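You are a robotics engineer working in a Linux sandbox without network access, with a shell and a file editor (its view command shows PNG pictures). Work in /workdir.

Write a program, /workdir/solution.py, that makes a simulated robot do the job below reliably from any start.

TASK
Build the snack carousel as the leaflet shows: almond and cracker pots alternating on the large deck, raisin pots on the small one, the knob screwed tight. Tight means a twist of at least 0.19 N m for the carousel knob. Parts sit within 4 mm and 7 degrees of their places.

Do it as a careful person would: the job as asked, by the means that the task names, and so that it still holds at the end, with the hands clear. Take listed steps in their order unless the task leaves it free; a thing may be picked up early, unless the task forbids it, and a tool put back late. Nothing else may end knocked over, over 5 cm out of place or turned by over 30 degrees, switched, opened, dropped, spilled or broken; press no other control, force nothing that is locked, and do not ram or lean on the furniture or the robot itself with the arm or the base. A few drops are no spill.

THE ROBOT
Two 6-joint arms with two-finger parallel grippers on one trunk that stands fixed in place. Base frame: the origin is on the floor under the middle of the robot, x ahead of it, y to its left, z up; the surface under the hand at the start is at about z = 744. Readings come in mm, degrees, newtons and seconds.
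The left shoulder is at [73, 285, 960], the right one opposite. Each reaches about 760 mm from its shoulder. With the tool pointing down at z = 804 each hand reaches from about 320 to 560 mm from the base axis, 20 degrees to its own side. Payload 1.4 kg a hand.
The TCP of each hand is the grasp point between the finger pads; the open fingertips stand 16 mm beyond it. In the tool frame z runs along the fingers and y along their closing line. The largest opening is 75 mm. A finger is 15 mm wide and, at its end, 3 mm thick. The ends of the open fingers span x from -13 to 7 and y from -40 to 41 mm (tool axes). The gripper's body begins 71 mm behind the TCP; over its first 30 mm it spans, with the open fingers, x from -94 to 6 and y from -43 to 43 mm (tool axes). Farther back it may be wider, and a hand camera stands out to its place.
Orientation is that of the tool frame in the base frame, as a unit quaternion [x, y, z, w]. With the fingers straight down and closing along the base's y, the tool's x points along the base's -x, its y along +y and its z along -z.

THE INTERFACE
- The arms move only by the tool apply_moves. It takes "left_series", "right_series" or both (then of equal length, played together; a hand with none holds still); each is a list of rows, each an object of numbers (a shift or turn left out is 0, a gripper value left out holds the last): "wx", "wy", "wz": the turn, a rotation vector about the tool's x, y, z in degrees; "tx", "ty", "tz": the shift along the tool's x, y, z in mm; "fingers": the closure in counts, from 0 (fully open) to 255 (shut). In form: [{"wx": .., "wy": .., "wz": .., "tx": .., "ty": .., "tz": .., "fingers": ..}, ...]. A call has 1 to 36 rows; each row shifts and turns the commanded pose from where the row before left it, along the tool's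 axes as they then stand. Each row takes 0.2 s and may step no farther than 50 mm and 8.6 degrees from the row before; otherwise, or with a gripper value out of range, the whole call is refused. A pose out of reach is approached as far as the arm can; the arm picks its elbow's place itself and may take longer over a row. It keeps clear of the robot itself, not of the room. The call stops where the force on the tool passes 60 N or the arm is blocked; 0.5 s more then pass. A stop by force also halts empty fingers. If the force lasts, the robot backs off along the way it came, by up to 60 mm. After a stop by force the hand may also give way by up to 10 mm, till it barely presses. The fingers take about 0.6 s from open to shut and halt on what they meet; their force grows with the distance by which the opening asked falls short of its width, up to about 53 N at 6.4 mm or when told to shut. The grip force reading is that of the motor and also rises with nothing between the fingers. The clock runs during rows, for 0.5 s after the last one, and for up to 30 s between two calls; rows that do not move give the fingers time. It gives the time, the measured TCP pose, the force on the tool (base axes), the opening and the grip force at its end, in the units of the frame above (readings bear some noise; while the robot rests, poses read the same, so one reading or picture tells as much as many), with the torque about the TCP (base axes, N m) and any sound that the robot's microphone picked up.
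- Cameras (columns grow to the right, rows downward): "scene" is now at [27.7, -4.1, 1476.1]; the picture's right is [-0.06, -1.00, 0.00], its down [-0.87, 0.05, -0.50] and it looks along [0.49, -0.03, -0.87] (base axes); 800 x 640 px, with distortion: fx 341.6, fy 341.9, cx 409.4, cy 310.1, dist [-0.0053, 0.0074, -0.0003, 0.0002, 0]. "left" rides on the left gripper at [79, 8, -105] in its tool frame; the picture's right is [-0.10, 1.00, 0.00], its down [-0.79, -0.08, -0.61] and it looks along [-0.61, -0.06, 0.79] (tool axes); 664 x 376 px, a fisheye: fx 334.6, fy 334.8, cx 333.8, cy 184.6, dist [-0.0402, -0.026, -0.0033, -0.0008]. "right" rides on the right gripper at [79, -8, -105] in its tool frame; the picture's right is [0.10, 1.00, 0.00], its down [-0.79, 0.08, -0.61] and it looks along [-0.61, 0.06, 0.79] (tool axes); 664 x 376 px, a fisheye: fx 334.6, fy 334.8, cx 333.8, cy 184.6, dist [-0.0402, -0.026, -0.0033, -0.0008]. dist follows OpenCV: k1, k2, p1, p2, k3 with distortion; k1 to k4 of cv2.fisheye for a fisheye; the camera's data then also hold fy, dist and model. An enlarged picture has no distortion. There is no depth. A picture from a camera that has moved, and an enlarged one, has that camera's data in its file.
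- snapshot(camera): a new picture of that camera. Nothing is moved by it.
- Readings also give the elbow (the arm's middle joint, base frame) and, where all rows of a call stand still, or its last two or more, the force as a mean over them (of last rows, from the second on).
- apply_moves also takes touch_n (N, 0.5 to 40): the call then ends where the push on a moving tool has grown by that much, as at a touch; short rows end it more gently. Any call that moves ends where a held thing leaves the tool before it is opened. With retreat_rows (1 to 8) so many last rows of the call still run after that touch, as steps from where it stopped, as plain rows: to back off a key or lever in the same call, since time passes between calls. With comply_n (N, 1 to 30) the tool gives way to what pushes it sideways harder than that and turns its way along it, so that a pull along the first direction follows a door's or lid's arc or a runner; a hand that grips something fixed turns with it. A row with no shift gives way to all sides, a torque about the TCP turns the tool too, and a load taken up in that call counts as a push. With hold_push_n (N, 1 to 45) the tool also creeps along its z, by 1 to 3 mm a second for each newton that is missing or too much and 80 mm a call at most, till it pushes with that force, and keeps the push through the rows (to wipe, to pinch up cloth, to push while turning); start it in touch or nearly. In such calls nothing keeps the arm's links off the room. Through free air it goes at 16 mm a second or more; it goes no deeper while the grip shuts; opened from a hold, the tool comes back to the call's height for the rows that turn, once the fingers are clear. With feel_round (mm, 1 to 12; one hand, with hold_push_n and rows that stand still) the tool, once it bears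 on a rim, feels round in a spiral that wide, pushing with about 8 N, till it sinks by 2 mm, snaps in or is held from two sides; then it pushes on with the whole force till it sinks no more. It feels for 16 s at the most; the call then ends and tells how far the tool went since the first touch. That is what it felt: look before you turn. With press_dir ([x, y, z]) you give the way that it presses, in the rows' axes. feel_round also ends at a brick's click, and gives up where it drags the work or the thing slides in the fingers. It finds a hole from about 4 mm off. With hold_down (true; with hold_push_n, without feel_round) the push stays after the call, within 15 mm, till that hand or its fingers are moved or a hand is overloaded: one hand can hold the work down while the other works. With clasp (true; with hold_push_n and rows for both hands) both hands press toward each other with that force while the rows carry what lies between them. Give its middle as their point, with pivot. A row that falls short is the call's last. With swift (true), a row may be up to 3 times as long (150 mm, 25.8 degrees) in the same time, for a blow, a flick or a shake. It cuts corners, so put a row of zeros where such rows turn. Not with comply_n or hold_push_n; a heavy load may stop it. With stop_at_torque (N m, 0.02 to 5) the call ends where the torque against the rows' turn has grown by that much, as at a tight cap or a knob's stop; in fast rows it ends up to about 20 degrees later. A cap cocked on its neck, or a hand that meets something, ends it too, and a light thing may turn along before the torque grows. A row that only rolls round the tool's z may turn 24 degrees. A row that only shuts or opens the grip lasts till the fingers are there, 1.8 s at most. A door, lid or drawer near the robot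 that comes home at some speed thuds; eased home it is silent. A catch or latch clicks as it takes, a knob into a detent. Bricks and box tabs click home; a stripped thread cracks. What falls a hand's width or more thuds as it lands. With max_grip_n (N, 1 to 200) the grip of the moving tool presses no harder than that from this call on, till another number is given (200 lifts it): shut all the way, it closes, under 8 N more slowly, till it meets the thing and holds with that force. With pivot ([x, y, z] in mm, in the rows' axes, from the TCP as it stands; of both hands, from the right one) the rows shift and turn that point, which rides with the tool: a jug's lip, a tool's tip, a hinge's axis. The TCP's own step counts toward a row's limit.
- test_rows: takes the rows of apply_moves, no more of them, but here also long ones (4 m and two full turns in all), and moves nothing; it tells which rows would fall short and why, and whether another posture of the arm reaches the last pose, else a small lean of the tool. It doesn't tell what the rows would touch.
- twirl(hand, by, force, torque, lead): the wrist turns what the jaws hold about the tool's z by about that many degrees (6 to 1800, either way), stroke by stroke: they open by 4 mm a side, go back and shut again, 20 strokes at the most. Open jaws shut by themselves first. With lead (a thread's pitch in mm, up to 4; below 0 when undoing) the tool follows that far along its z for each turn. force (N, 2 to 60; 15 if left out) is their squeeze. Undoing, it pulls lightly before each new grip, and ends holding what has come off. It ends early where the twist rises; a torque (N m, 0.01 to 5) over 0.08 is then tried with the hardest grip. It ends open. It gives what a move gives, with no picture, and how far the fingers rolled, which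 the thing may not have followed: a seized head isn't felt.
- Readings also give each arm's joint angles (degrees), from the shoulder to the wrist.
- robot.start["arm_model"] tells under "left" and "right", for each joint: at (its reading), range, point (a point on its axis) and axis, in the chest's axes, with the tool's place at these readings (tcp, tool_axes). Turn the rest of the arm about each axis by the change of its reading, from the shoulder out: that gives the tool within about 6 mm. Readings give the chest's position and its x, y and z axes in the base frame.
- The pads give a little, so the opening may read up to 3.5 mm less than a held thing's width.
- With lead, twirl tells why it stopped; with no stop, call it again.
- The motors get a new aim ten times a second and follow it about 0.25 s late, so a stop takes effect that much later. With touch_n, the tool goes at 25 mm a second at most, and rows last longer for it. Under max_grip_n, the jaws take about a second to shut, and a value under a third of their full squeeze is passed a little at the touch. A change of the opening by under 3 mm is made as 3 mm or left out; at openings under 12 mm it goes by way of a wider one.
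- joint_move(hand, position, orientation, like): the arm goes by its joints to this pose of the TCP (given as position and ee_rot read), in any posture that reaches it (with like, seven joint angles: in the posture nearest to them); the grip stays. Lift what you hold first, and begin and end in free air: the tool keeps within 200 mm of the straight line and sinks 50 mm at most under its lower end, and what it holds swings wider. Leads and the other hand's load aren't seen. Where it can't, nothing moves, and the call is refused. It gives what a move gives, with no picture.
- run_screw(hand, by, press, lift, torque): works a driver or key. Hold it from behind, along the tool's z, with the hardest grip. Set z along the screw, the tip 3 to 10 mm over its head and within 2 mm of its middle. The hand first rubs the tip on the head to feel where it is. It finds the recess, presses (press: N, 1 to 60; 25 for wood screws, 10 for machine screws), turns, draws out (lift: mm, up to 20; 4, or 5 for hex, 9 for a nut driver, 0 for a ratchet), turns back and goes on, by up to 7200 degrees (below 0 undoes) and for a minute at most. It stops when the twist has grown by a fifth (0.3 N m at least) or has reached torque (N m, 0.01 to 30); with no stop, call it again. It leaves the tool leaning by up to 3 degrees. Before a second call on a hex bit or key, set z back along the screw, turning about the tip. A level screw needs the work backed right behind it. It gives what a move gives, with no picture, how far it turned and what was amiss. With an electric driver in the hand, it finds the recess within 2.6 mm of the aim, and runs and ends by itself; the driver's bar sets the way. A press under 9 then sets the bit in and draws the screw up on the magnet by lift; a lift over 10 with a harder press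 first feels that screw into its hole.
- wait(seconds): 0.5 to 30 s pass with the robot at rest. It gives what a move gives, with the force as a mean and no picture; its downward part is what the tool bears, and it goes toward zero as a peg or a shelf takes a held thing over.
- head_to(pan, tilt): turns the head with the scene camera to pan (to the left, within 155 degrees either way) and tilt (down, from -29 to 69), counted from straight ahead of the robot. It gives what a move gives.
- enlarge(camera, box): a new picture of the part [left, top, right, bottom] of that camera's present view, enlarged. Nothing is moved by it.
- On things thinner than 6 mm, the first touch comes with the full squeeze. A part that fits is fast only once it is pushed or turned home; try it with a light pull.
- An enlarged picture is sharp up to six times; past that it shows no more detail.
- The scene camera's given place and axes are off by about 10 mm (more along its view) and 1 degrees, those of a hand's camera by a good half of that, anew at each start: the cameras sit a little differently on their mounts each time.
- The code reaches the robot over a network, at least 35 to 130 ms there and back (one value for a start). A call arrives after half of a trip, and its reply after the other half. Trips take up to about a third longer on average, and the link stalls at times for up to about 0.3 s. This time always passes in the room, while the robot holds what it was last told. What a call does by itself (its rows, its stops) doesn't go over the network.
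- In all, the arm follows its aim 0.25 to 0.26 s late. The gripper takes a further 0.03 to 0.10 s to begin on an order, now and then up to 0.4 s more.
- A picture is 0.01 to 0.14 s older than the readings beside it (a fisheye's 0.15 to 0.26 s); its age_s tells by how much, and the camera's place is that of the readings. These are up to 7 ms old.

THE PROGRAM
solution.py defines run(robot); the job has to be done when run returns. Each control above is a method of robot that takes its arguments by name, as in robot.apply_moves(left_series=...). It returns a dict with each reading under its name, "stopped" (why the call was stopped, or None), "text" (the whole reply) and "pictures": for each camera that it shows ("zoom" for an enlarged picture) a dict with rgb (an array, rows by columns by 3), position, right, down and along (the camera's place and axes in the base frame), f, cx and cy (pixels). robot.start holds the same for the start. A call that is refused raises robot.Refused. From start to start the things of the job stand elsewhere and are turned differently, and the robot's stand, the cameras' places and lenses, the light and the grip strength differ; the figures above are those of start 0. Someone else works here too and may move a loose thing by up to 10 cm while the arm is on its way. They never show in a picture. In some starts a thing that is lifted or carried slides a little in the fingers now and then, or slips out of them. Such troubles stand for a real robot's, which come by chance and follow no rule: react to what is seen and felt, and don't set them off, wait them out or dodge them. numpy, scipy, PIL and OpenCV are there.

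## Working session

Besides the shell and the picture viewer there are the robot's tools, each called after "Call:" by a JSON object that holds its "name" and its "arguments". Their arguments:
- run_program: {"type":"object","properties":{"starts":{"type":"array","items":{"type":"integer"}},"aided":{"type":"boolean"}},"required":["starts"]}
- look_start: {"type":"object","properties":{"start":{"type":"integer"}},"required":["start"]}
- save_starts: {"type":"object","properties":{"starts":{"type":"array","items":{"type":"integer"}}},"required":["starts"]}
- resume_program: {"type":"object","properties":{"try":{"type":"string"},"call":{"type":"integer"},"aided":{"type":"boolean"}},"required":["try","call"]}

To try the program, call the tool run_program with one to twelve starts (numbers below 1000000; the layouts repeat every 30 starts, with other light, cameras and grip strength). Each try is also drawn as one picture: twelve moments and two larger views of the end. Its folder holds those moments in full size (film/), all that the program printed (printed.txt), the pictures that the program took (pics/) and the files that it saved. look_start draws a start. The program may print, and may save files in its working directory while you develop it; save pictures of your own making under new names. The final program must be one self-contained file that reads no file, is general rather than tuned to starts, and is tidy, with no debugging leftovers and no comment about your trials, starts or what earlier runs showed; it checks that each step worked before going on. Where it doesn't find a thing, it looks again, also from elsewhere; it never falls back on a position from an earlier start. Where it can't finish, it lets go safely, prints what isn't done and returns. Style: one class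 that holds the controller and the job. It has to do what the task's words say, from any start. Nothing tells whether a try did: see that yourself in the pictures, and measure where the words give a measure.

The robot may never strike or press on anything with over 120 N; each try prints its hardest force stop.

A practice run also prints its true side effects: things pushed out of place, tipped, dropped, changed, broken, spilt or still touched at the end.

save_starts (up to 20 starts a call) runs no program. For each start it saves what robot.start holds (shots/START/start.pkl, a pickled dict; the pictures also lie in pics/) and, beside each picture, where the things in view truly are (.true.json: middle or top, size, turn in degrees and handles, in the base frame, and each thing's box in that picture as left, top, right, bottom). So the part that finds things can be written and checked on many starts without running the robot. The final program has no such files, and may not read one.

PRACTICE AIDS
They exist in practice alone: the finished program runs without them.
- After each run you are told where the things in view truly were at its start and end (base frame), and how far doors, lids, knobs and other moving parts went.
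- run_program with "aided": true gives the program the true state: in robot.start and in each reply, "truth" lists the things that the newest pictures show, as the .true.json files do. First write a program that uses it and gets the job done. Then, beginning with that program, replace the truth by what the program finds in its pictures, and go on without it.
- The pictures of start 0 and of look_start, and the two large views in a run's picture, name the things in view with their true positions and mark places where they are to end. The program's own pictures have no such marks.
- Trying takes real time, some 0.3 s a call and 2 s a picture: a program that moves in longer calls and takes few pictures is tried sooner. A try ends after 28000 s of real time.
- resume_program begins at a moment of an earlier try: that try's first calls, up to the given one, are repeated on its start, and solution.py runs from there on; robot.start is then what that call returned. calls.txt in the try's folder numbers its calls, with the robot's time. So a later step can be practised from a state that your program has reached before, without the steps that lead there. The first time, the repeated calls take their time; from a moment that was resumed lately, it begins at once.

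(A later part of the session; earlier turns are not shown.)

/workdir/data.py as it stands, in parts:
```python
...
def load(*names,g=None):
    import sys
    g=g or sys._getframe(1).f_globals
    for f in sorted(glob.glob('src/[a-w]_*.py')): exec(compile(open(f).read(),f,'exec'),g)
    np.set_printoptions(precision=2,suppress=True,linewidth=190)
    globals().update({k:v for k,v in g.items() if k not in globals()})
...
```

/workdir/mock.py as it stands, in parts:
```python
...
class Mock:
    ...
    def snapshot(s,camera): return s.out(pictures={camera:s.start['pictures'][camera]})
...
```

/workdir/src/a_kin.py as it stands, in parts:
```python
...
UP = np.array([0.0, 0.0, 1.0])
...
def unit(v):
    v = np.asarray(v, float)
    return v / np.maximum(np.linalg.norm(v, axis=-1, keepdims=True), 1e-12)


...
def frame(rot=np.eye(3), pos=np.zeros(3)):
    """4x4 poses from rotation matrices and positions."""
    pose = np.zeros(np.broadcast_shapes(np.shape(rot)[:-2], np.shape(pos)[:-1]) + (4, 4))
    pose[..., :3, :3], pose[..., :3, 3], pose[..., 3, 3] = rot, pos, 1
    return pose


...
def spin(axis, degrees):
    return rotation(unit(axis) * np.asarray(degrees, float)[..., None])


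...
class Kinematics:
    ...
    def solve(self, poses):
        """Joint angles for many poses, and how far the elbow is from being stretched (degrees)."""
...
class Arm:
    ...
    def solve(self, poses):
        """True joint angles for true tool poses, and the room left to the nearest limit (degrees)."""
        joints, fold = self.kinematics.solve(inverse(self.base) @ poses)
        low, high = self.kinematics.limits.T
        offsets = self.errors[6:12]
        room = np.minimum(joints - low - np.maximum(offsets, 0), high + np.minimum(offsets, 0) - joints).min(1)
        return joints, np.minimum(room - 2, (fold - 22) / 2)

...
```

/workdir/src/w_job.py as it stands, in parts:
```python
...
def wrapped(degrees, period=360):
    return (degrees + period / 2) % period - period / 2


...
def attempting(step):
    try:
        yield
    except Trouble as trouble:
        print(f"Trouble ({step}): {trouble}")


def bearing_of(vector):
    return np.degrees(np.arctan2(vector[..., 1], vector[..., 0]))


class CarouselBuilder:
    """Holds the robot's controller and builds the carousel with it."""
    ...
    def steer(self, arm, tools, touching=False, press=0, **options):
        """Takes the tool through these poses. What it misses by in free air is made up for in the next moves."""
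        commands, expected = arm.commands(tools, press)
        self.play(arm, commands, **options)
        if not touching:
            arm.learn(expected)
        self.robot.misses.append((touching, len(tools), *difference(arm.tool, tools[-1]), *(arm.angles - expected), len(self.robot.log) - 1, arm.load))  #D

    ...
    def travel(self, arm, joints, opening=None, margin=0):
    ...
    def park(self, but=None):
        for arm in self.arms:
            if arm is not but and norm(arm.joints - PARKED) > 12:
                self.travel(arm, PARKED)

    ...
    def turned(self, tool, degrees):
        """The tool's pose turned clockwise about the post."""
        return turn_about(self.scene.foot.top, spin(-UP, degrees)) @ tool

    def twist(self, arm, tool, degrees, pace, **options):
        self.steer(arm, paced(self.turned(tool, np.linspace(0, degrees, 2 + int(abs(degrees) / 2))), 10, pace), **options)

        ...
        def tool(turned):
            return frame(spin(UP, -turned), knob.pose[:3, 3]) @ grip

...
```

View /workdir/m.png

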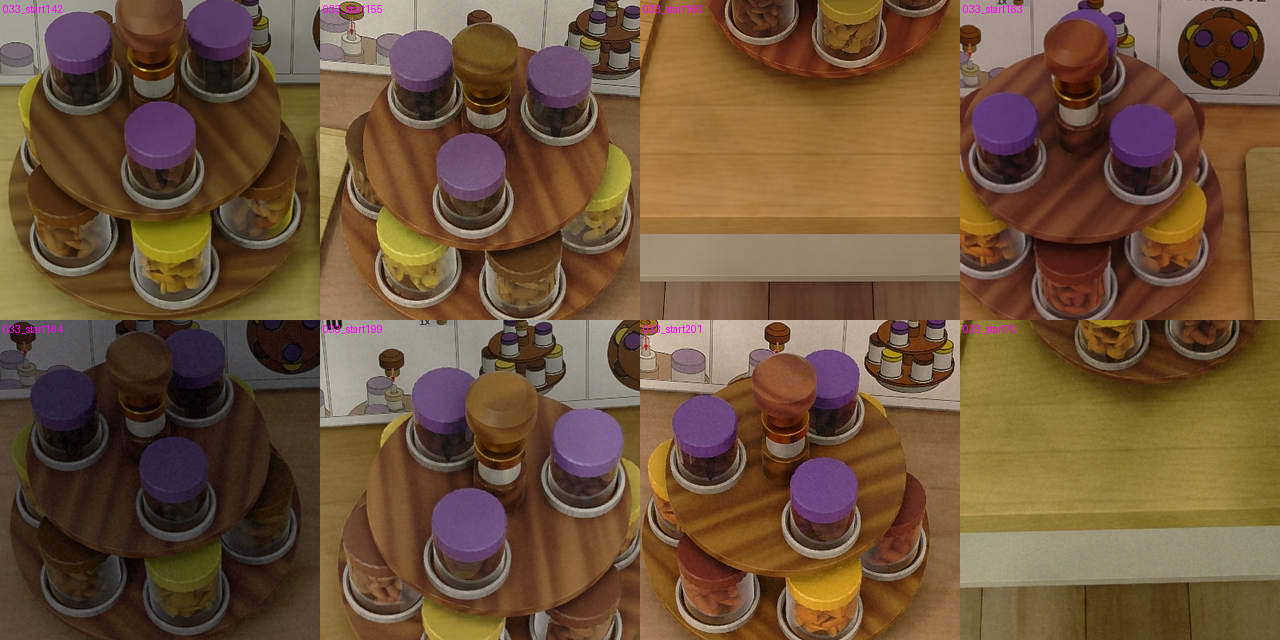

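```bash
cd /workdir && grep -h '!!' runs/033_*/printed.txt | cut -c1-100 | sed 's/call [0-9]* //; s/[-0-9.]\+/N/g' | cut -c1-70 | sort | uniq -c; grep "STEP None" runs/033_start199/printed.txt; grep "stroke gap" runs/033_start199/printed.txt | cut -c1-30 | tr '\n' ' '; python3 - <<'E'
import json,glob
d=json.load(open(glob.glob('shots/0/pics/*scene*.true.json')[0])); print(type(d)); 
for e in (d if isinstance(d,list) else d.get('things',d.items())):
    if 'knob' in str(e) or 'foot' in str(e): print(e)
E
cat > src/x14.py <<'E'
def probe(s,arm,tag):
    T=s.robot.snapshot(camera='left').get('truth'); T=T if isinstance(T,list) else [dict(name=k,**v) for k,v in T.items()]
    g=lambda w:next((e for e in T if w in str(e.get('name',e))),None)
    k,f=g('knob'),g('foot'); tk=lambda e:next(v for n,v in e.items() if 'turn' in n) if e else np.nan
    rel=wrapped(tk(f)-tk(k)); print('PROBE',tag,'T %.2f'%arm.torque[2],'knob %.1f foot %.1f rel %.1f'%(tk(k),tk(f),rel),'z %.1f'%arm.tool[2,3]); return tk(f)
_tk=CarouselBuilder.tighten_knob
def tk(s):
    f=s.scene.foot; s.park()
    for rel in ([-60,330,70],[-40,300,90],[-20,330,120]):
        d=unit(-np.array(rel,float)); rot=spin(UP,bearing_of(d))@spin([0,1,0],180-50); tool=frame(rot,f.pose[:3,3]+rel); j,lee=s.left.solve(tool[None]); print('vantage',lee)
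        if lee[0]>0:
            with attempting('vantage'): s.travel(s.left,j[0],75); break
    probe(s,s.right,'start'); s.park=lambda but=None:0; s.arms=[s.right]; _tk(s); del s.park; s.arms=[s.left,s.right]
CarouselBuilder.tighten_knob=tk
_rd=CarouselBuilder.run_down; PH=[0]
def rd(s,arm,tool,degrees):
    if s.scene.knob_gap>4.0: return _rd(s,arm,tool,degrees)
    s.steer(arm,[tool]*3,touching=True,press=8); f0=probe(s,arm,'grip')
    if PH[0]==0:
        for d in range(3,int(degrees),3):
            s.steer(arm,[s.turned(tool,d-2),s.turned(tool,d-1),s.turned(tool,d)],touching=True,press=8)
            if abs(wrapped(probe(s,arm,'slow')-f0))>15: PH[0]=1; break
        return d,0
    def go(a,b,pace,press):
        s.steer(arm,[s.turned(tool,a)]*4,touching=True,press=press); s.twist(arm,s.turned(tool,a),b-a,pace,touching=True,press=press); probe(s,arm,'pace %s press %d'%(pace,press))
    PH[0]+=1
    if PH[0]==2: go(0,40,4,8); go(40,80,4,8); return 80,0
    if PH[0]==3:
        go(0,40,4,8)
        for i,p in enumerate(range(8,24)): s.steer(arm,[s.turned(tool,42+2*i)],touching=True,press=p); probe(s,arm,'ramp %d'%p)
        return 72,0
    if PH[0]==4: go(0,40,8.2,8); go(40,80,8.2,16); return 80,0
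    go(0,40,8.2,8); go(40,80,8.2,21); return 80,1
CarouselBuilder.run_down=rd
E
grep -n "truth" src/x*.py | head -5 | cut -c1-200
```

```text
      3    !! stopped in row N (left hand): the torque grew by the amount aske
      2    !! stopped in row N (right hand): the held thing left the tool; the
      3    !! stopped in row N (right hand): the torque grew by the amount ask
STEP None 0 call 603 t 1208.4
   stroke gap 14.5 turned 142     stroke gap 12.8 turned 142     stroke gap 12.3 turned 142     stroke gap 11.3 turned 142     stroke gap 10.5 turned 142     stroke gap 9.9 turned 142 [    stroke gap 9.6 turned 142 [    stroke gap 8.8 turned 142 [    stroke gap 8.2 turned 142 [    stroke gap 7.6 turned 142 [    stroke gap 6.8 turned 142 [    stroke gap 6.2 turned 142 [    stroke gap 6.0 turned 142 [    stroke gap 5.4 turned 142 [    stroke gap 4.8 turned 142 [    stroke gap 4.3 turned 142 [    stroke gap 3.5 turned 142 [    stroke gap 2.7 turned 42 [- <class 'dict'>
{'name': 'thrust bearing', 'centre': [370.0, -185.0, 758.0], 'size': [46.0, 44.0, 11.0], 'yaw': -45.0, 'tilt': 0, 'foot_top_z': [753.0, 764.0], 'box': [466, 322, 486, 341]}
{'name': 'large deck', 'centre': [369.0, 238.0, 771.0], 'size': [192.0, 192.0, 36.0], 'yaw': 172.0, 'tilt': 0, 'foot_top_z': [753.0, 789.0], 'box': [251, 306, 336, 384]}
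{'name': 'almond pot', 'centre': [549.0, -137.0, 781.0], 'size': [46.0, 46.0, 57.0], 'yaw': -126.0, 'tilt': 0, 'foot_top_z': [753.0, 810.0], 'box': [438, 251, 458, 279]}
{'name': 'cracker pot', 'centre': [531.0, -228.0, 781.0], 'size': [46.0, 46.0, 57.0], 'yaw': 44.0, 'tilt': 0, 'foot_top_z': [753.0, 810.0], 'box': [474, 256, 496, 283]}
{'name': 'almond pot', 'centre': [390.0, -403.0, 781.0], 'size': [46.0, 46.0, 57.0], 'yaw': 57.0, 'tilt': 0, 'foot_top_z': [753.0, 810.0], 'box': [555, 300, 584, 328]}
{'name': 'cracker pot', 'centre': [600.0, -303.0, 773.0], 'size': [46.0, 46.0, 57.0], 'yaw': 165.0, 'tilt': 0, 'foot_top_z': [744.0, 801.0], 'box': [497, 235, 519, 262]}
{'name': 'almond pot', 'centre': [462.0, -233.0, 781.0], 'size': [46.0, 46.0, 57.0], 'yaw': -116.0, 'tilt': 0, 'foot_top_z': [753.0, 810.0], 'box': [480, 278, 503, 306]}
{'name': 'cracker pot', 'centre': [426.0, -97.0, 776.0], 'size': [46.0, 46.0, 57.0], 'yaw': -88.0, 'tilt': 12, 'foot_top_z': [744.0, 809.0], 'box': [431, 294, 447, 322]}
{'name': 'long spacer', 'centre': [394.0, -238.0, 772.0], 'size': [23.0, 22.0, 38.0], 'yaw': -86.0, 'tilt': 0, 'foot_top_z': [753.0, 791.0], 'box': [491, 311, 504, 327]}
{'name': 'small deck', 'centre': [516.0, 486.0, 769.0], 'size': [149.0, 149.0, 32.0], 'yaw': -49.0, 'tilt': 0, 'foot_top_z': [753.0, 785.0]}
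{'name': 'raisin pot', 'centre': [553.0, -380.0, 775.0], 'size': [38.0, 38.0, 44.0], 'yaw': 156.0, 'tilt': 0, 'foot_top_z': [753.0, 796.0], 'box': [538, 250, 549, 269]}
{'name': 'raisin pot', 'centre': [462.0, -313.0, 775.0], 'size': [38.0, 38.0, 44.0], 'yaw': 91.0, 'tilt': 0, 'foot_top_z': [753.0, 796.0], 'box': [513, 280, 532, 303]}
{'name': 'raisin pot', 'centre': [466.0, -454.0, 775.0], 'size': [38.0, 38.0, 44.0], 'yaw': -56.0, 'tilt': 0, 'foot_top_z': [753.0, 796.0], 'box': [569, 280, 592, 298]}
{'name': 'short spacer', 'centre': [347.0, -49.0, 753.0], 'size': [23.0, 22.0, 17.0], 'yaw': 43.0, 'tilt': 0, 'foot_top_z': [744.0, 761.0], 'box': [414, 339, 423, 351]}
{'name': 'brass collar', 'centre': [393.0, -463.0, 757.0], 'size': [28.0, 26.0, 9.0], 'yaw': 157.0, 'tilt': 0, 'foot_top_z': [753.0, 762.0], 'box': [583, 311, 597, 322]}
{'name': 'carousel knob', 'centre': [553.0, -473.0, 772.0], 'size': [36.0, 36.0, 38.0], 'yaw': 112.0, 'tilt': 0, 'foot_top_z': [753.0, 791.0]}
src/x14.py:2:    T=s.robot.snapshot(camera='left').get('truth'); T=T if isinstance(T,list) else [dict(name=k,**v) for k,v in T.items()]
src/x_rec.py:12:                if l and not r.get('pictures') and not l.startswith(('t:','left_','right_','left joints','right joints','chest','head','scene','zoom','Picture','picture','truth','stops
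```

```bash
cd /workdir && ls && ls src && cat mk.py && cat src/x14.py && wc -l src/*.py
```

```text
a.txt
armfit.py
ba.py
bench.py
bigm.py
bigs.py
body.pkl
body.py
body2.pkl
body2.py
body3.py
chk.py
cmdlog.py
cols.pkl
cols.py
data.py
dev.py
e1.py
ed.py
ekftest.py
ends.py
feet.pkl
fin.py
fin2.py
findtest.py
fingerfit.py
fitall.py
fits.pkl
fits2.pkl
fits3.pkl
fits4.pkl
ft
fuzz.py
jl.py
lg.sh
m.png
m2.png
mass.py
mk
mk.py
mks.sh
mock.py
mock2.py
mont.py
mounts.pkl
ms.py
off.py
path.py
pics
plot.py
rd.py
rep.py
runs
sep.py
sep1.pkl
sep2.pkl
shots
show.py
solution.py
src
src_bak24
src_bak27
src_bak28
src_bak30
start0
stats.py
sup.py
sup2.py
t.py
t171.py
t2.py
t83.py
tk.py
truths.py
a_kin.py
b_shapes.py
c_view.py
d_estimate.py
e_plan.py
f_find.py
g_room.py
w_job.py
x1.py
x10.py
x11.py
x12.py
x13.py
x14.py
x2.py
x3.py
x4.py
x5.py
x6.py
x7.py
x8.py
x9.py
x_19.py
x_common.py
x_rec.py
x_view.py
"""mk.py [extra files] | mk.py resume RUN CALL [extra] | mk.py final"""
import sys,glob,pickle,base64,zlib,numpy as np
a=sys.argv[1:]; src=''.join(open(f).read() for f in sorted(glob.glob('src/[a-w]_*.py')))
if a[:1]==['final']:
    src=''.join(l for l in src.splitlines(True) if not l.rstrip().endswith('#D'))+'def run(robot):\n    CarouselBuilder(robot).build()\n'
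else:
    src+=open('src/x_rec.py').read()
    if a[:1]==['resume']:
        run,call=a[1],int(a[2]); a=a[3:]; st=pickle.load(open(run+'/log.pkl','rb'))[0][2]
        for c,p in st['pictures'].items(): p['rgb']=np.zeros((640,800,3) if c=='scene' else (376,664,3),np.uint8)
        src+='import base64,zlib\nRESUME=pickle.loads(zlib.decompress(base64.b64decode(%r)))\n'%base64.b64encode(zlib.compress(pickle.dumps(dict(start=st,state=pickle.load(open(run+'/state.pkl','rb'))['states'][call]))))
    src+=''.join(open(f).read() for f in a)
compile(src,'solution.py','exec'); open('solution.py','w').write(src)
def probe(s,arm,tag):
    T=s.robot.snapshot(camera='left').get('truth'); T=T if isinstance(T,list) else [dict(name=k,**v) for k,v in T.items()]
    g=lambda w:next((e for e in T if w in str(e.get('name',e))),None)
    k,f=g('knob'),g('foot'); tk=lambda e:next(v for n,v in e.items() if 'turn' in n) if e else np.nan
    rel=wrapped(tk(f)-tk(k)); print('PROBE',tag,'T %.2f'%arm.torque[2],'knob %.1f foot %.1f rel %.1f'%(tk(k),tk(f),rel),'z %.1f'%arm.tool[2,3]); return tk(f)
_tk=CarouselBuilder.tighten_knob
def tk(s):
    f=s.scene.foot; s.park()
    for rel in ([-60,330,70],[-40,300,90],[-20,330,120]):
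        d=unit(-np.array(rel,float)); rot=spin(UP,bearing_of(d))@spin([0,1,0],180-50); tool=frame(rot,f.pose[:3,3]+rel); j,lee=s.left.solve(tool[None]); print('vantage',lee)
        if lee[0]>0:
            with attempting('vantage'): s.travel(s.left,j[0],75); break
    probe(s,s.right,'start'); s.park=lambda but=None:0; s.arms=[s.right]; _tk(s); del s.park; s.arms=[s.left,s.right]
CarouselBuilder.tighten_knob=tk
_rd=CarouselBuilder.run_down; PH=[0]
def rd(s,arm,tool,degrees):
    if s.scene.knob_gap>4.0: return _rd(s,arm,tool,degrees)
    s.steer(arm,[tool]*3,touching=True,press=8); f0=probe(s,arm,'grip')
    if PH[0]==0:
        for d in range(3,int(degrees),3):
            s.steer(arm,[s.turned(tool,d-2),s.turned(tool,d-1),s.turned(tool,d)],touching=True,press=8)
            if abs(wrapped(probe(s,arm,'slow')-f0))>15: PH[0]=1; break
        return d,0
    def go(a,b,pace,press):
        s.steer(arm,[s.turned(tool,a)]*4,touching=True,press=press); s.twist(arm,s.turned(tool,a),b-a,pace,touching=True,press=press); probe(s,arm,'pace %s press %d'%(pace,press))
    PH[0]+=1
    if PH[0]==2: go(0,40,4,8); go(40,80,4,8); return 80,0
    if PH[0]==3:
        go(0,40,4,8)
        for i,p in enumerate(range(8,24)): s.steer(arm,[s.turned(tool,42+2*i)],touching=True,press=p); probe(s,arm,'ramp %d'%p)
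        return 72,0
    if PH[0]==4: go(0,40,8.2,8); go(40,80,8.2,16); return 80,0
    go(0,40,8.2,8); go(40,80,8.2,21); return 80,1
CarouselBuilder.run_down=rd
   321 src/a_kin.py
   211 src/b_shapes.py
   251 src/c_view.py
   142 src/d_estimate.py
   324 src/e_plan.py
   195 src/f_find.py
   327 src/g_room.py
   738 src/w_job.py
    15 src/x1.py
    11 src/x10.py
    20 src/x11.py
    15 src/x12.py
     5 src/x13.py
    34 src/x14.py
    21 src/x2.py
    26 src/x3.py
    32 src/x4.py
    18 src/x5.py
    72 src/x6.py
     1 src/x7.py
    14 src/x8.py
     2 src/x9.py
     2 src/x_19.py
    33 src/x_common.py
    51 src/x_rec.py
    24 src/x_view.py
  2905 total
```

```bash
cd /workdir && cat src/w_job.py | sed -n 1,520p
```

```text
# --------------------------------------------------------------------- job

PARKED = np.array([-15, -38, 92, 80, 90, 0.0])
# Where to try a hole, outward and to the side, in steps. A part that lands on a rim slides outward by itself.
PECKS = np.array([(-0.4, 0), (-0.4, 0), (-1.5, 0), (-0.6, 1), (-0.6, -1), (1, 0), (-2, 1), (-2, -1)])
GRIP_FORCES = {"large deck": 45, "small deck": 40, "bearing": 30, "knob": 40}
PITCH = 1.5
TIGHT = 0.19  # N m
SEATED = 0.035  # A twist beyond this tells that the knob has come to its seat.
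TWIST_DOUBT = 0.09  # By how many N m the joints' friction may overstate a twist.
HOLD_DOWN = [8, 8, 8, *range(8, 29)]  # Newtons on the knob, ever more, to keep the foot from turning along.


def wrapped(degrees, period=360):
    return (degrees + period / 2) % period - period / 2


@contextlib.contextmanager
def attempting(step):
    try:
        yield
    except Trouble as trouble:
        print(f"Trouble ({step}): {trouble}")


def bearing_of(vector):
    return np.degrees(np.arctan2(vector[..., 1], vector[..., 0]))


class CarouselBuilder:
    """Holds the robot's controller and builds the carousel with it."""

    def __init__(self, robot):
        self.robot = robot
        self.left, self.right = self.arms = [Arm(side, robot.start) for side in ("left", "right")]
        self.scene, self.knob_twist = None, 0
        self.random = np.random.default_rng(0)

    # ---- moving

    def call(self, control, **arguments):
        try:
            reply = getattr(self.robot, control)(**arguments)
        except self.robot.Refused as refusal:
            raise Trouble(refusal) from refusal
        for arm in self.arms:
            if arm.side + "_position" in reply:
                arm.read(reply)
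        return reply

    def play(self, arm, commands, opening=None, **options):
        """Runs a row for each commanded pose, or several where it lies too far from the last."""
        poses = [pose for a, b in zip([arm.command, *commands], commands) for pose in line_of_poses(a, b, 49, 8.5)]
        for first in range(0, len(poses), 36):
            some = poses[first:first + 36]
            steps = difference(np.linalg.solve([arm.command, *some[:-1]], some), np.eye(4)).round(4).tolist()
            rows = [dict(zip(("tx", "ty", "tz", "wx", "wy", "wz"), step)) for step in steps]
            if opening is not None:
                rows[0]["fingers"] = round(255 * (1 - min(opening, 75) / 75))
            reply = self.call("apply_moves", **{arm.side + "_series": rows}, **options)
            arm.command, arm.drift = some[-1], arm.drift + 1
            if stopped := reply["stopped"] or next((reply[key] for key in reply if "out of reach" in key), None):
                if "robot's body" in stopped:
                    arm.barred = np.vstack([arm.barred, arm.joints])
                self.anchor(arm, arm.reading)
                raise Trouble(stopped)

    def anchor(self, arm, command):
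        """Names the commanded pose outright: after a stop or very many rows it is only roughly known."""
        arm.command, arm.drift, arm.load = command, np.inf, max(arm.load, 0)
        with contextlib.suppress(Trouble):
            self.call("joint_move", hand=arm.side, position=command[:3, 3].tolist(), like=np.insert(arm.angles, 2, 0).tolist(),
                      orientation=Rotation.from_matrix(command[:3, :3]).as_quat().tolist())
            arm.drift = 0

    def steer(self, arm, tools, touching=False, press=0, **options):
        """Takes the tool through these poses. What it misses by in free air is made up for in the next moves."""
        commands, expected = arm.commands(tools, press)
        self.play(arm, commands, **options)
        if not touching:
            arm.learn(expected)
        self.robot.misses.append((touching, len(tools), *difference(arm.tool, tools[-1]), *(arm.angles - expected), len(self.robot.log) - 1, arm.load))  #D

    def glide(self, arm, tool, step=10, **options):
        start = arm.tool
        self.steer(arm, paced(np.array([start, *line_of_poses(start, tool, step, 5)]), step, 5), **options)

    def settle(self, arm, tool, tolerance, rounds=4):
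        for _ in range(rounds):
            if norm((arm.tool - tool)[:3, 3] * [1, 1, 0.6]) < tolerance:
                break
            self.steer(arm, [tool])

    def set_fingers(self, arm, opening, rows=3, **options):
        self.play(arm, [arm.command] * rows, opening, **options)

    def room(self, arm=None):
        """What this arm has to avoid. A missing part may stand anywhere on the table, or hang on the post's top."""
        scene, parts, unknown = self.scene, self.scene.parts, []
        if scene.missing() and not self.holder:
            unknown = [(frame(pos=[500, 0, TABLE]), np.array([900, 900, 70]))]
            if scene.lost_by_the_post(scene.next_kind):
                parts = [*parts, Part(scene.next_kind, frame(pos=scene.foot.top), scene.scale)]
        if arm is None:
            return Room(parts, scene.furniture, unknown)
        other = self.other(arm)
        (middles,), radii = arm_balls(other, other.joints[None], hand_balls(other, other.width))
        return Room(parts + ([other.carried] if other.held else []), scene.furniture, unknown, (middles, radii))

    def other(self, arm):
        return self.left if arm is self.right else self.right

    @property
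    def holder(self):
        return next((arm for arm in self.arms if arm.held), None)

    def balls(self, arm, opening=None):
        balls = hand_balls(arm, arm.width if opening is None else opening)
        return np.vstack([balls, load_balls(arm.held)]) if arm.held else balls

    def travel(self, arm, joints, opening=None, margin=0):
        path = route(arm, self.room(arm), self.balls(arm, opening) + [0, 0, 0, margin], joints)
        if path is None and not arm.held and norm([arm.joints, joints] - PARKED).min() > 12:
            self.travel(arm, PARKED, opening)
            return self.travel(arm, joints, opening, margin)
        if path is None:
            raise Trouble("there is no clear way for the arm")
        if arm.drift > 40:
            self.anchor(arm, arm.command)
        self.steer(arm, paced(arm.chain(path)[0], 20 if arm.held else 40, 7.3), opening=opening)

    def staging(self, arm, tool, direction, least, opening=None):
        """The nearest pose along this direction at which the hand is well clear of everything."""
        tools = shifted(tool, np.arange(least, least + 100, 10)[:, None] * direction)
        joints, leeway = arm.solve(tools)
        clearance = self.room().clearance(arm, joints, self.balls(arm, opening))
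        return tools[np.argmax(np.minimum(clearance, 14) - 100 * np.cumsum(leeway < -1))]

    def come_to(self, arm, tool, direction, least, opening=None):
        self.travel(arm, arm.solve(self.staging(arm, tool, direction, least, opening)[None])[0][0], opening)

    def park(self, but=None):
        for arm in self.arms:
            if arm is not but and norm(arm.joints - PARKED) > 12:
                self.travel(arm, PARKED)

    def clear_view(self):
        self.glide(self.left, frame(spin([0, 1, 0], 180), [230, 330, 990]), 30)
        for arm in self.right, self.left:
            self.steer(arm, paced(arm.chain(np.linspace(arm.joints, PARKED, 40))[0], 40, 7.3))

    # ---- looking

    def overhead_view(self):
        wide = View(self.robot.start["pictures"]["scene"])
        size = (wide.focal[0] * np.array([0.68, 0.544])).astype(int)
        corners = [np.clip(wide.middle + wide.focal * [x, y] - size / 2, 0, wide.size - size).astype(int)
                   for x, y in ((-0.62, 0.05), (0, 0.04), (0.62, 0.05))]
        return overhead([self.call("enlarge", camera="scene", box=np.r_[corner, corner + size].tolist())["pictures"]["zoom"]
                         for corner in corners])

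    def hand_view(self, arm, zoom_at=None):
        self.call("wait", seconds=0.5)
        if zoom_at is None:
            picture = self.call("snapshot", camera=arm.side)["pictures"][arm.side]
        else:
            wide = View(self.robot.start["pictures"][arm.side])
            corner = np.clip(wide.project(zoom_at, arm.tool @ arm.lens) - 150, [60, 0], wide.size - [360, 300]).astype(int)
            picture = self.call("enlarge", camera=arm.side, box=np.r_[corner, corner + 300].tolist())["pictures"]["zoom"]
        view = View(picture, arm)
        view.pose = arm.camera(view)[0]
        view.block_fingers()
        view.n = len(self.robot.log) - 1  #D
        return view

    def tour(self, arm, points, count, leans=(-25, 40), margin=0):
        """Views of these points from the hand's camera in different postures."""
        self.park(but=arm)
        pattern, views = View(self.robot.start["pictures"][arm.side], arm), []
        pattern.opening = 75
        pattern.block_fingers()
        for joints in outlooks(arm, self.room(arm), pattern, points, count, leans, self.random):
            with contextlib.suppress(Trouble):
                self.travel(arm, joints, 75, margin)
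                views.append(self.hand_view(arm))
        return views

    def side_of_table(self, arm):
        """Points all over the part of the table that this arm works on."""
        ys = slice(-580, 61, 40) if arm is self.right else slice(0, 581, 40)
        return carry(self.scene.furniture.pose, np.mgrid[-180:181:40, ys, 25:26].reshape(3, -1).T)

    def survey(self, pan, tilt):
        """Finds the parts, their size and each arm's errors, from pictures taken in many postures."""
        self.call("head_to", pan=pan, tilt=tilt)
        self.clear_view()
        views = [self.overhead_view()]
        scene = self.scene = Scene(views[0])
        post = np.array([scene.foot.on_axis(height) for height in range(0, 200, 20)])
        for arm, count in (self.left, 4), (self.right, 8):
            own = self.tour(arm, self.side_of_table(arm), count, margin=20) + self.tour(arm, post, 3, (35, 55), 20)
            arm.mount = fit_mount(own, arm.mount)[0]
            scene.estimate.enter(arm, Arm.SPREAD)
            for view in own:
                view.block_fingers()
            for _ in range(2):
                views += [view for view in sorted(own, key=lambda view: abs(view.angles[5]))
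                          if view not in views and scene.observe(view, reaches=(5, 3, 2, 2), search=True)]
            print('calib', len(own), len(views), scene.scale)  #D
        views[0].pose = scene.head.pose
        scene.furniture = Furniture(views[0], scene.foot)
        scene.drop(*(part for part in scene.loose if part.kind in POTS))
        scene.last_seen.clear()
        scene.drop(*scene.search(views))
        scene.restart(self.arms, views)
        print('supports', *['%s %.2f' % (p.kind[:6], support([Edges.of(view, p, 3, scene.parts) for view in views])) for p in scene.loose])  #D
        scene.drop(*scene.lost(views, scene.loose, 0.3))
        self.hunt(views)

    def hunt(self, views):
        """Searches for the missing parts: round where they were last seen, then everywhere, then at doubtful finds."""
        scene = self.scene
        for reach, count in (120, 4), (999, 7), (60, 3):
            for arm in self.arms:
                kinds = [kind for kind in scene.missing() if (kind in DECKS) == (arm is self.left)]
                places = np.reshape([scene.last_seen[kind] for kind in kinds if kind in scene.last_seen], (-1, 3))
                points = level_grid(TABLE + 25, 30).reshape(-1, 3)
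                points = points[cdist(points[:, :2], places[:, :2]).min(1, initial=999) < reach]
                if kinds:
                    points = points if reach < 999 and len(points) else self.side_of_table(arm)
                    views += [view for view in self.tour(arm, points, count + len(places)) if scene.observe(view, search=True)]
            doubtful = scene.search(views) if scene.missing() else []
            if not scene.missing() and (reach < 999 or not doubtful):
                return
            if count > 3:
                scene.drop(*doubtful)

    def head_view(self):
        """Takes a view from overhead and corrects the scene by it."""
        scene, view = self.scene, self.overhead_view()
        view.carrier, view.pose = scene.head, scene.head.pose
        scene.follow_carousel(view)
        for pot in scene.pots:
            scene.estimate.loosen(pot, [1, 1, 0, 0, 0, 0])
        scene.observe(view)
        return view

    def look_again(self):
        """Checks where everything is, and searches for what is not there."""
        scene, view = self.scene, self.head_view()
        scene.drop(*scene.lost([view], scene.loose))
        if scene.stack[-1].kind in DECKS:
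            scene.drop(*scene.lost([view], scene.riders(scene.stack[-1])[1:], 0.5))
        self.hunt([view])

    def look(self, arm, *parts):
        """Takes a view from an empty hand, and forgets the loose parts that it shows to be gone; these it checks closely."""
        scene, view = self.scene, self.hand_view(arm)
        others = scene.loose if scene.observe(view, search=True) else []
        for part in scene.lost([view], others) + scene.lost([view], parts, 0.42, 0.3): print('   lost', part.kind, part.middle)  #D
        scene.drop(*scene.lost([view], others), *scene.lost([view], parts, 0.42, 0.3))
        return view

    def confirm(self, arm, part, seat):
        """Checks, if need be from several sides, that a part that was let go sits at its seat."""
        scene, views = self.scene, [self.look(arm)]
        for bar in 0.65, 0.45 if part.kind == "bearing" else 0.6:
            if part.kind in POTS and scene.find_turn(views, scene.stack[-1]):
                scene.observe(views[0], search=True)
            off = norm(part.pose[:3, 3] - seat().pose[:3, 3])
            print('   sits %.2f off %.1f tilt %.1f' % (scene.fit(views, [part]), off, part.tilt))  #D
            if scene.fit(views, [part]) > bar and off < 4 and part.tilt < 6:
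                return
            if len(views) == 1:
                scene.estimate.loosen(part, [1, 1, 1, 2, 2, 4])
                points = np.vstack(list(part.rims()))
                views += [view for view in self.tour(arm, points, 3, (0, 45)) if scene.observe(view, search=True)]
        scene.drop(part)
        raise Trouble(f"the {part.kind} does not sit at its place")

    def watch(self, arm):
        """Views of what this arm holds, from the other hand's camera."""
        watcher, part, views = self.other(arm), arm.carried, []
        room = self.room(watcher)
        middles, radii = room.balls
        for joints in vantages(watcher, room, part, arm.tool[:3, 1]):
            with contextlib.suppress(Trouble):
                self.travel(watcher, joints, 75, 10)
            if norm(watcher.joints - joints) < 15:
                views.append(view := self.hand_view(watcher, part.middle - 25 * UP))
                nearer = norm(middles - view.eye) < norm(part.middle - view.eye)
                view.block_balls(middles[nearer], radii[nearer] + 2)
        self.park(but=arm)
        return views

    def check_hold(self, arm, base):
        """Measures, with both hands' cameras, where the held part is against the others; it is to go onto this base."""
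        scene, estimate = self.scene, self.scene.estimate
        own = self.hand_view(arm, arm.carried.middle if arm.held.kind in (*WASHERS, "knob") else None)
        views = [*self.watch(arm), own]
        for _ in range(2):
            for view in views:
                scene.observe(view, [arm.carried], search=True)
            for view in views:
                view.pose, view.slopes = view.carrier.camera(view)
            if not (base in scene.decks and scene.find_turn(views, base, [arm.carried])):
                break
        if base in scene.stack and scene.fit(views, scene.carousel, [arm.carried]) < 0.35:
            raise Trouble("the carousel is not where it was")
        part = find_slide(arm.carried, arm.tool, views, scene.parts)
        modes = np.diag([1.5, 0.4, 1.5, 0.8, 3, 0.8]) @ np.kron(np.eye(2), arm.tool[:3, :3].T)
        estimate.enter_held(part, own, np.vstack([modes, np.r_[0, 0, 0, 4 * part.axis]]))
        seen = [estimate.observe(view, [part], scene.parts, (5, 3, 2, 2), search=True) for view in views]
        self.robot.held(self, views, part, arm, seen)  #D
        estimate.forget(part)
        if any(seen):
            arm.held = part.at(inverse(arm.tool) @ part.pose)

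    # ---- handling

    def take(self, arm, part, grip):
        scene, opening = self.scene, opening_for(part, 6)
        self.park(but=arm)
        self.come_to(arm, part.pose @ grip, way_out(part.pose @ grip), 40, opening)
        scene.estimate.loosen(part, [2, 2, 0, 0, 0, 0])
        missing = scene.missing()
        self.look(arm, part)
        if scene.missing() != missing:
            raise Trouble("something is not where it was")
        tool = part.pose @ grip
        self.glide(arm, shifted(tool, 22 * way_out(tool)))
        self.glide(arm, tool, 6)
        self.settle(arm, tool, 1.2, 2)
        self.set_fingers(arm, 0, 7, max_grip_n=GRIP_FORCES.get(part.kind, 22))
        print('  closed %.1f/%.1f' % (arm.width, part.girth), difference(arm.tool, tool)[:3])  #D
        scene.drop(part)
        if not arm.spans(part):
            raise Trouble(f"the fingers missed the {part.kind}")
        held, arm.source, arm.heft = part.at(inverse(arm.tool) @ part.pose), part, 1.0
        pinch = held.on_axis(grip[2, 3])
        arm.held = held.at(shifted(turn_about(pinch, aligning(held.axis, held.axis * [1, 0, 1])) @ held.pose, pinch * [0, -1, 0]))
        self.glide(arm, self.staging(arm, arm.tool, UP, 22))

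    def hover(self, arm, base, goal, entry):
        """Brings the held part over its goal and measures both anew. Gives the tool's pose for the goal, and
        how far short of that it has to let go."""
        goal_on_base = inverse(base.pose) @ goal.pose
        for _ in range(3):
            held = arm.held
            cost, turn, short = placing(arm, self.room(), goal.at(base.pose @ goal_on_base), entry)
            if np.isinf(cost):
                raise Trouble(f"the {goal.kind} cannot be set there as it is held")
            relative = goal_on_base @ frame(spin(UP, turn))
            tool = base.pose @ relative @ inverse(held.pose)
            self.come_to(arm, tool, UP, entry + 20)
            self.glide(arm, shifted(tool, (entry + 18) * UP))
            self.check_hold(arm, base)
            expected, tool = tool, base.pose @ relative @ inverse(arm.held.pose)
            if angle_between(held.axis, arm.held.axis) < 8 and norm((tool - expected)[:3, 3]) < 15:
                break
        return tool, short

    def let_go(self, arm, direction):
        arm.held = None
        self.steer(arm, [arm.tool] * 4, touching=True)
        self.set_fingers(arm, arm.width + 11)
        self.glide(arm, self.staging(arm, arm.tool, direction, 30))

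    def set_down(self, arm, stop):
        tool, _ = self.hover(arm, stop, stop, 0)
        self.glide(arm, shifted(tool, -UP), 4, touching=True)
        self.scene.loose.append(stop)
        self.scene.enter(stop, 3)
        self.let_go(arm, way_out(tool))
        self.look(arm, stop)
        if stop not in self.scene.loose:
            raise Trouble(f"the {stop.kind} did not stay where it was set down")

    def put_away(self, arm):
        """Sets the held part down wherever that is easiest, or else where it came from."""
        stops, room = [*self.scene.stops(arm.held.kind), arm.source], self.room()
        costs = [placing(arm, room, stop, 0)[0] + stop.tilt / 20 + 20 * (stop is arm.source) for stop in stops]
        if not np.isfinite(costs).any():
            raise Trouble(f"there is no place to set the {arm.held.kind} down")
        self.set_down(arm, stops[np.argmin(costs)])

    def move_aside(self, parts):
        """Sets one of these parts down at a free spot: the first one that can be taken."""
        for part in parts:
            stops = self.scene.stops(part.kind)
            if way := stops and Planner(self.arms, Room(self.scene.parts, self.scene.furniture), stops).best([part]):
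                self.take(*way[:3])
                return self.set_down(way[0], way[3])
        raise Trouble("what is in the way cannot be moved")

    def fetch(self, seat, entry):
        """Gets a part into a hand so that it can go to this seat. Gives the arm."""
        scene = self.scene

        def plan(parts, without=()):
            room = Room([part for part in scene.parts if part not in without], scene.furniture)
            return Planner(self.arms, room, scene.stops(seat.kind), seat, entry).best(parts)

        if self.holder and self.holder.held.kind == seat.kind:
            return self.holder
        if self.holder:
            self.put_away(self.holder)
        while seat.kind == "large deck" and scene.in_the_sweep():
            self.move_aside(scene.in_the_sweep())
        for _ in range(7):
            parts = [part for part in scene.loose if part.kind == seat.kind]
            parts = [part for part in parts if part in scene.in_the_sweep()] or parts
            if not parts:
                raise Trouble(f"no {seat.kind} is in sight")
            if way := plan(parts):
                arm, part, grip, target = way
                self.take(arm, part, grip)
                if target is seat:
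                    return arm
                self.set_down(arm, target)
                continue
            others = [other for other in scene.loose if other not in parts and other.kind not in DECKS]
            others = sorted(others, key=lambda other: min(other.distance(part.middle) for part in parts))[:4]
            if not plan(parts, others):
                break
            self.move_aside(sorted(others, key=lambda other: not plan(parts, [other])))
        raise Trouble(f"no grip on the {seat.kind} suits its seat")

    def peck(self, arm, rim, offset, touching=False):
        """Lowers the held part toward a rim and past it. Gives where it has got to, counted from the rim."""
        above = shifted(rim, offset + 4 * UP)
        self.glide(arm, above, 4, touching=touching)
        if not touching:
            self.settle(arm, above, 1.0)
        self.glide(arm, shifted(rim, offset - 9 * UP), 3, touching=True)
        print('   peck', offset[:2], (arm.tool - rim)[:3] @ arm.held.pose[:, 3])  #D
        return (arm.tool - rim)[:3] @ arm.held.pose[:, 3]

    def insert(self, arm, rim, enough, pecks, touching=False):
        """Lowers the held part at least so far past a rim, and tries beside it when it lands on the rim.
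        Gives the tool's pose at the rim's height where it went in, or None."""
        outward = unit((rim[:3, 3] - arm.kinematics.base) * [1, 1, 0])
        for offset in pecks @ [outward, np.cross(UP, outward)]:
            miss = self.peck(arm, rim, offset, touching)
            if miss[2] < -enough:
                return shifted(rim, miss * [1, 1, 0])
        return None

    def feel_in(self, arm):
        self.steer(arm, [arm.tool], touching=True)
        try:
            self.play(arm, [arm.command] * 3, hold_push_n=5, feel_round=2.5, press_dir=(-arm.tool[2, :3]).tolist())
        finally:
            self.anchor(arm, arm.reading)

    def slide_down(self, arm, shoulder, height):
        """Takes the held part from the stud over the post's shoulder, and on until the tool is at this height."""
        if self.insert(arm, shoulder, 3.5, PECKS, touching=True) is None:
            with contextlib.suppress(Trouble):
                self.feel_in(arm)
            print('   felt', (arm.tool - shoulder)[:3, 3])  #D
            if arm.tool[2, 3] > shoulder[2, 3] - 4:
                raise Trouble(f"the {arm.held.kind} did not go over the post")
        end, way = frame(shoulder[:3, :3], [*arm.tool[:2, 3], height]), arm.tool[2, 3] - height
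        for rest in np.linspace(way, 0, 2 + int(abs(way) / 25))[1:]:
            self.glide(arm, shifted(end, rest * UP), 7, touching=True)
            print('   slide', (arm.tool - shifted(end, rest * UP))[:3, 3], arm.force)  #D
            if arm.tool[2, 3] > height + rest + 15:
                break

    # ---- the steps

    def thread(self, kind):
        """Puts a part on the post."""
        scene, foot = self.scene, self.scene.foot
        seat = scene.next_seat(kind)
        entry, stud = foot.top[2] - seat.pose[2, 3], foot.height - foot.drums[1, 3]
        arm = self.fetch(seat, entry)
        tool, short = self.hover(arm, foot, scene.next_seat(kind), entry)
        rim = self.insert(arm, shifted(tool, entry * UP), 3.5, 2 * PECKS)
        scene.estimate.loosen_together(scene.carousel, 0.5, 0)
        if rim is None:
            raise Trouble(f"the {kind} did not go over the stud")
        self.slide_down(arm, shifted(rim, -stud * UP), tool[2, 3] + short)
        part = scene.next_seat(kind)
        part.pose[:3, :3] = spin(UP, bearing_of(arm.carried.pose[:3, 0]))
        on_foot = inverse(foot.pose) @ part.pose
        scene.stack.append(part)
        scene.estimate.enter(part, [0.3, 0.3, 0.4, 0.2, 0.2, 6 * (kind in DECKS)])
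        scene.estimate.loosen_together(scene.carousel, 0.7, 0)
        self.let_go(arm, UP)
        self.confirm(arm, part, lambda: part.at(foot.pose @ on_foot))

    def ring_angles(self, deck):
        """For each of a deck's rings, how far round it is from the handiest place."""
        handy = bearing_of(self.right.kinematics.base - deck.middle)
        return wrapped(bearing_of(deck.drums[2:, :3] @ deck.pose[:3, :3].T) - handy)

    def turn_deck(self, arm, deck, degrees):
        """Turns a deck by the held pot that stands in one of its rings, as far as the arm can."""
        scene, start = self.scene, arm.tool
        riders, pot, shares = scene.riders(deck), arm.carried.middle, np.linspace(-0.3, 1, 9)
        paths, costs = [np.tile(start, (len(shares), 1, 1))], np.zeros(len(shares))
        for angle in np.linspace(0, degrees, 2 + int(abs(degrees) / 5))[1:]:
            motion = turn_about(deck.middle, spin(UP, angle))
            tools = motion @ turn_about(pot, spin(UP, (shares - 1) * angle)) @ start
            room = Room([part.at(motion @ part.pose) if part in riders else part for part in scene.parts], scene.furniture)
            strains = np.maximum(costs, strain(arm, room, hand_balls(arm, arm.width + 10), tools, shifted(tools, 30 * UP)))
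            if strains.min() > 6:
                break
            paths, costs = [*paths, tools], strains
        if len(paths) > 1:
            self.steer(arm, paced(np.array(paths)[:, costs.argmin()], 6, 6), touching=True, press=1)
            turned = bearing_of(arm.carried.middle - deck.middle) - bearing_of(pot - deck.middle)
            scene.turn(deck, turned)
            print('   turn %.0f of %.0f share %.1f' % (wrapped(turned), degrees, shares[costs.argmin()]), (arm.tool - paths[-1][costs.argmin()])[:3, 3])  #D

    def place_pot(self):
        """Puts a pot into the handiest free ring of the top deck, and turns the deck on for the next one."""
        scene, deck = self.scene, self.scene.stack[-1]
```

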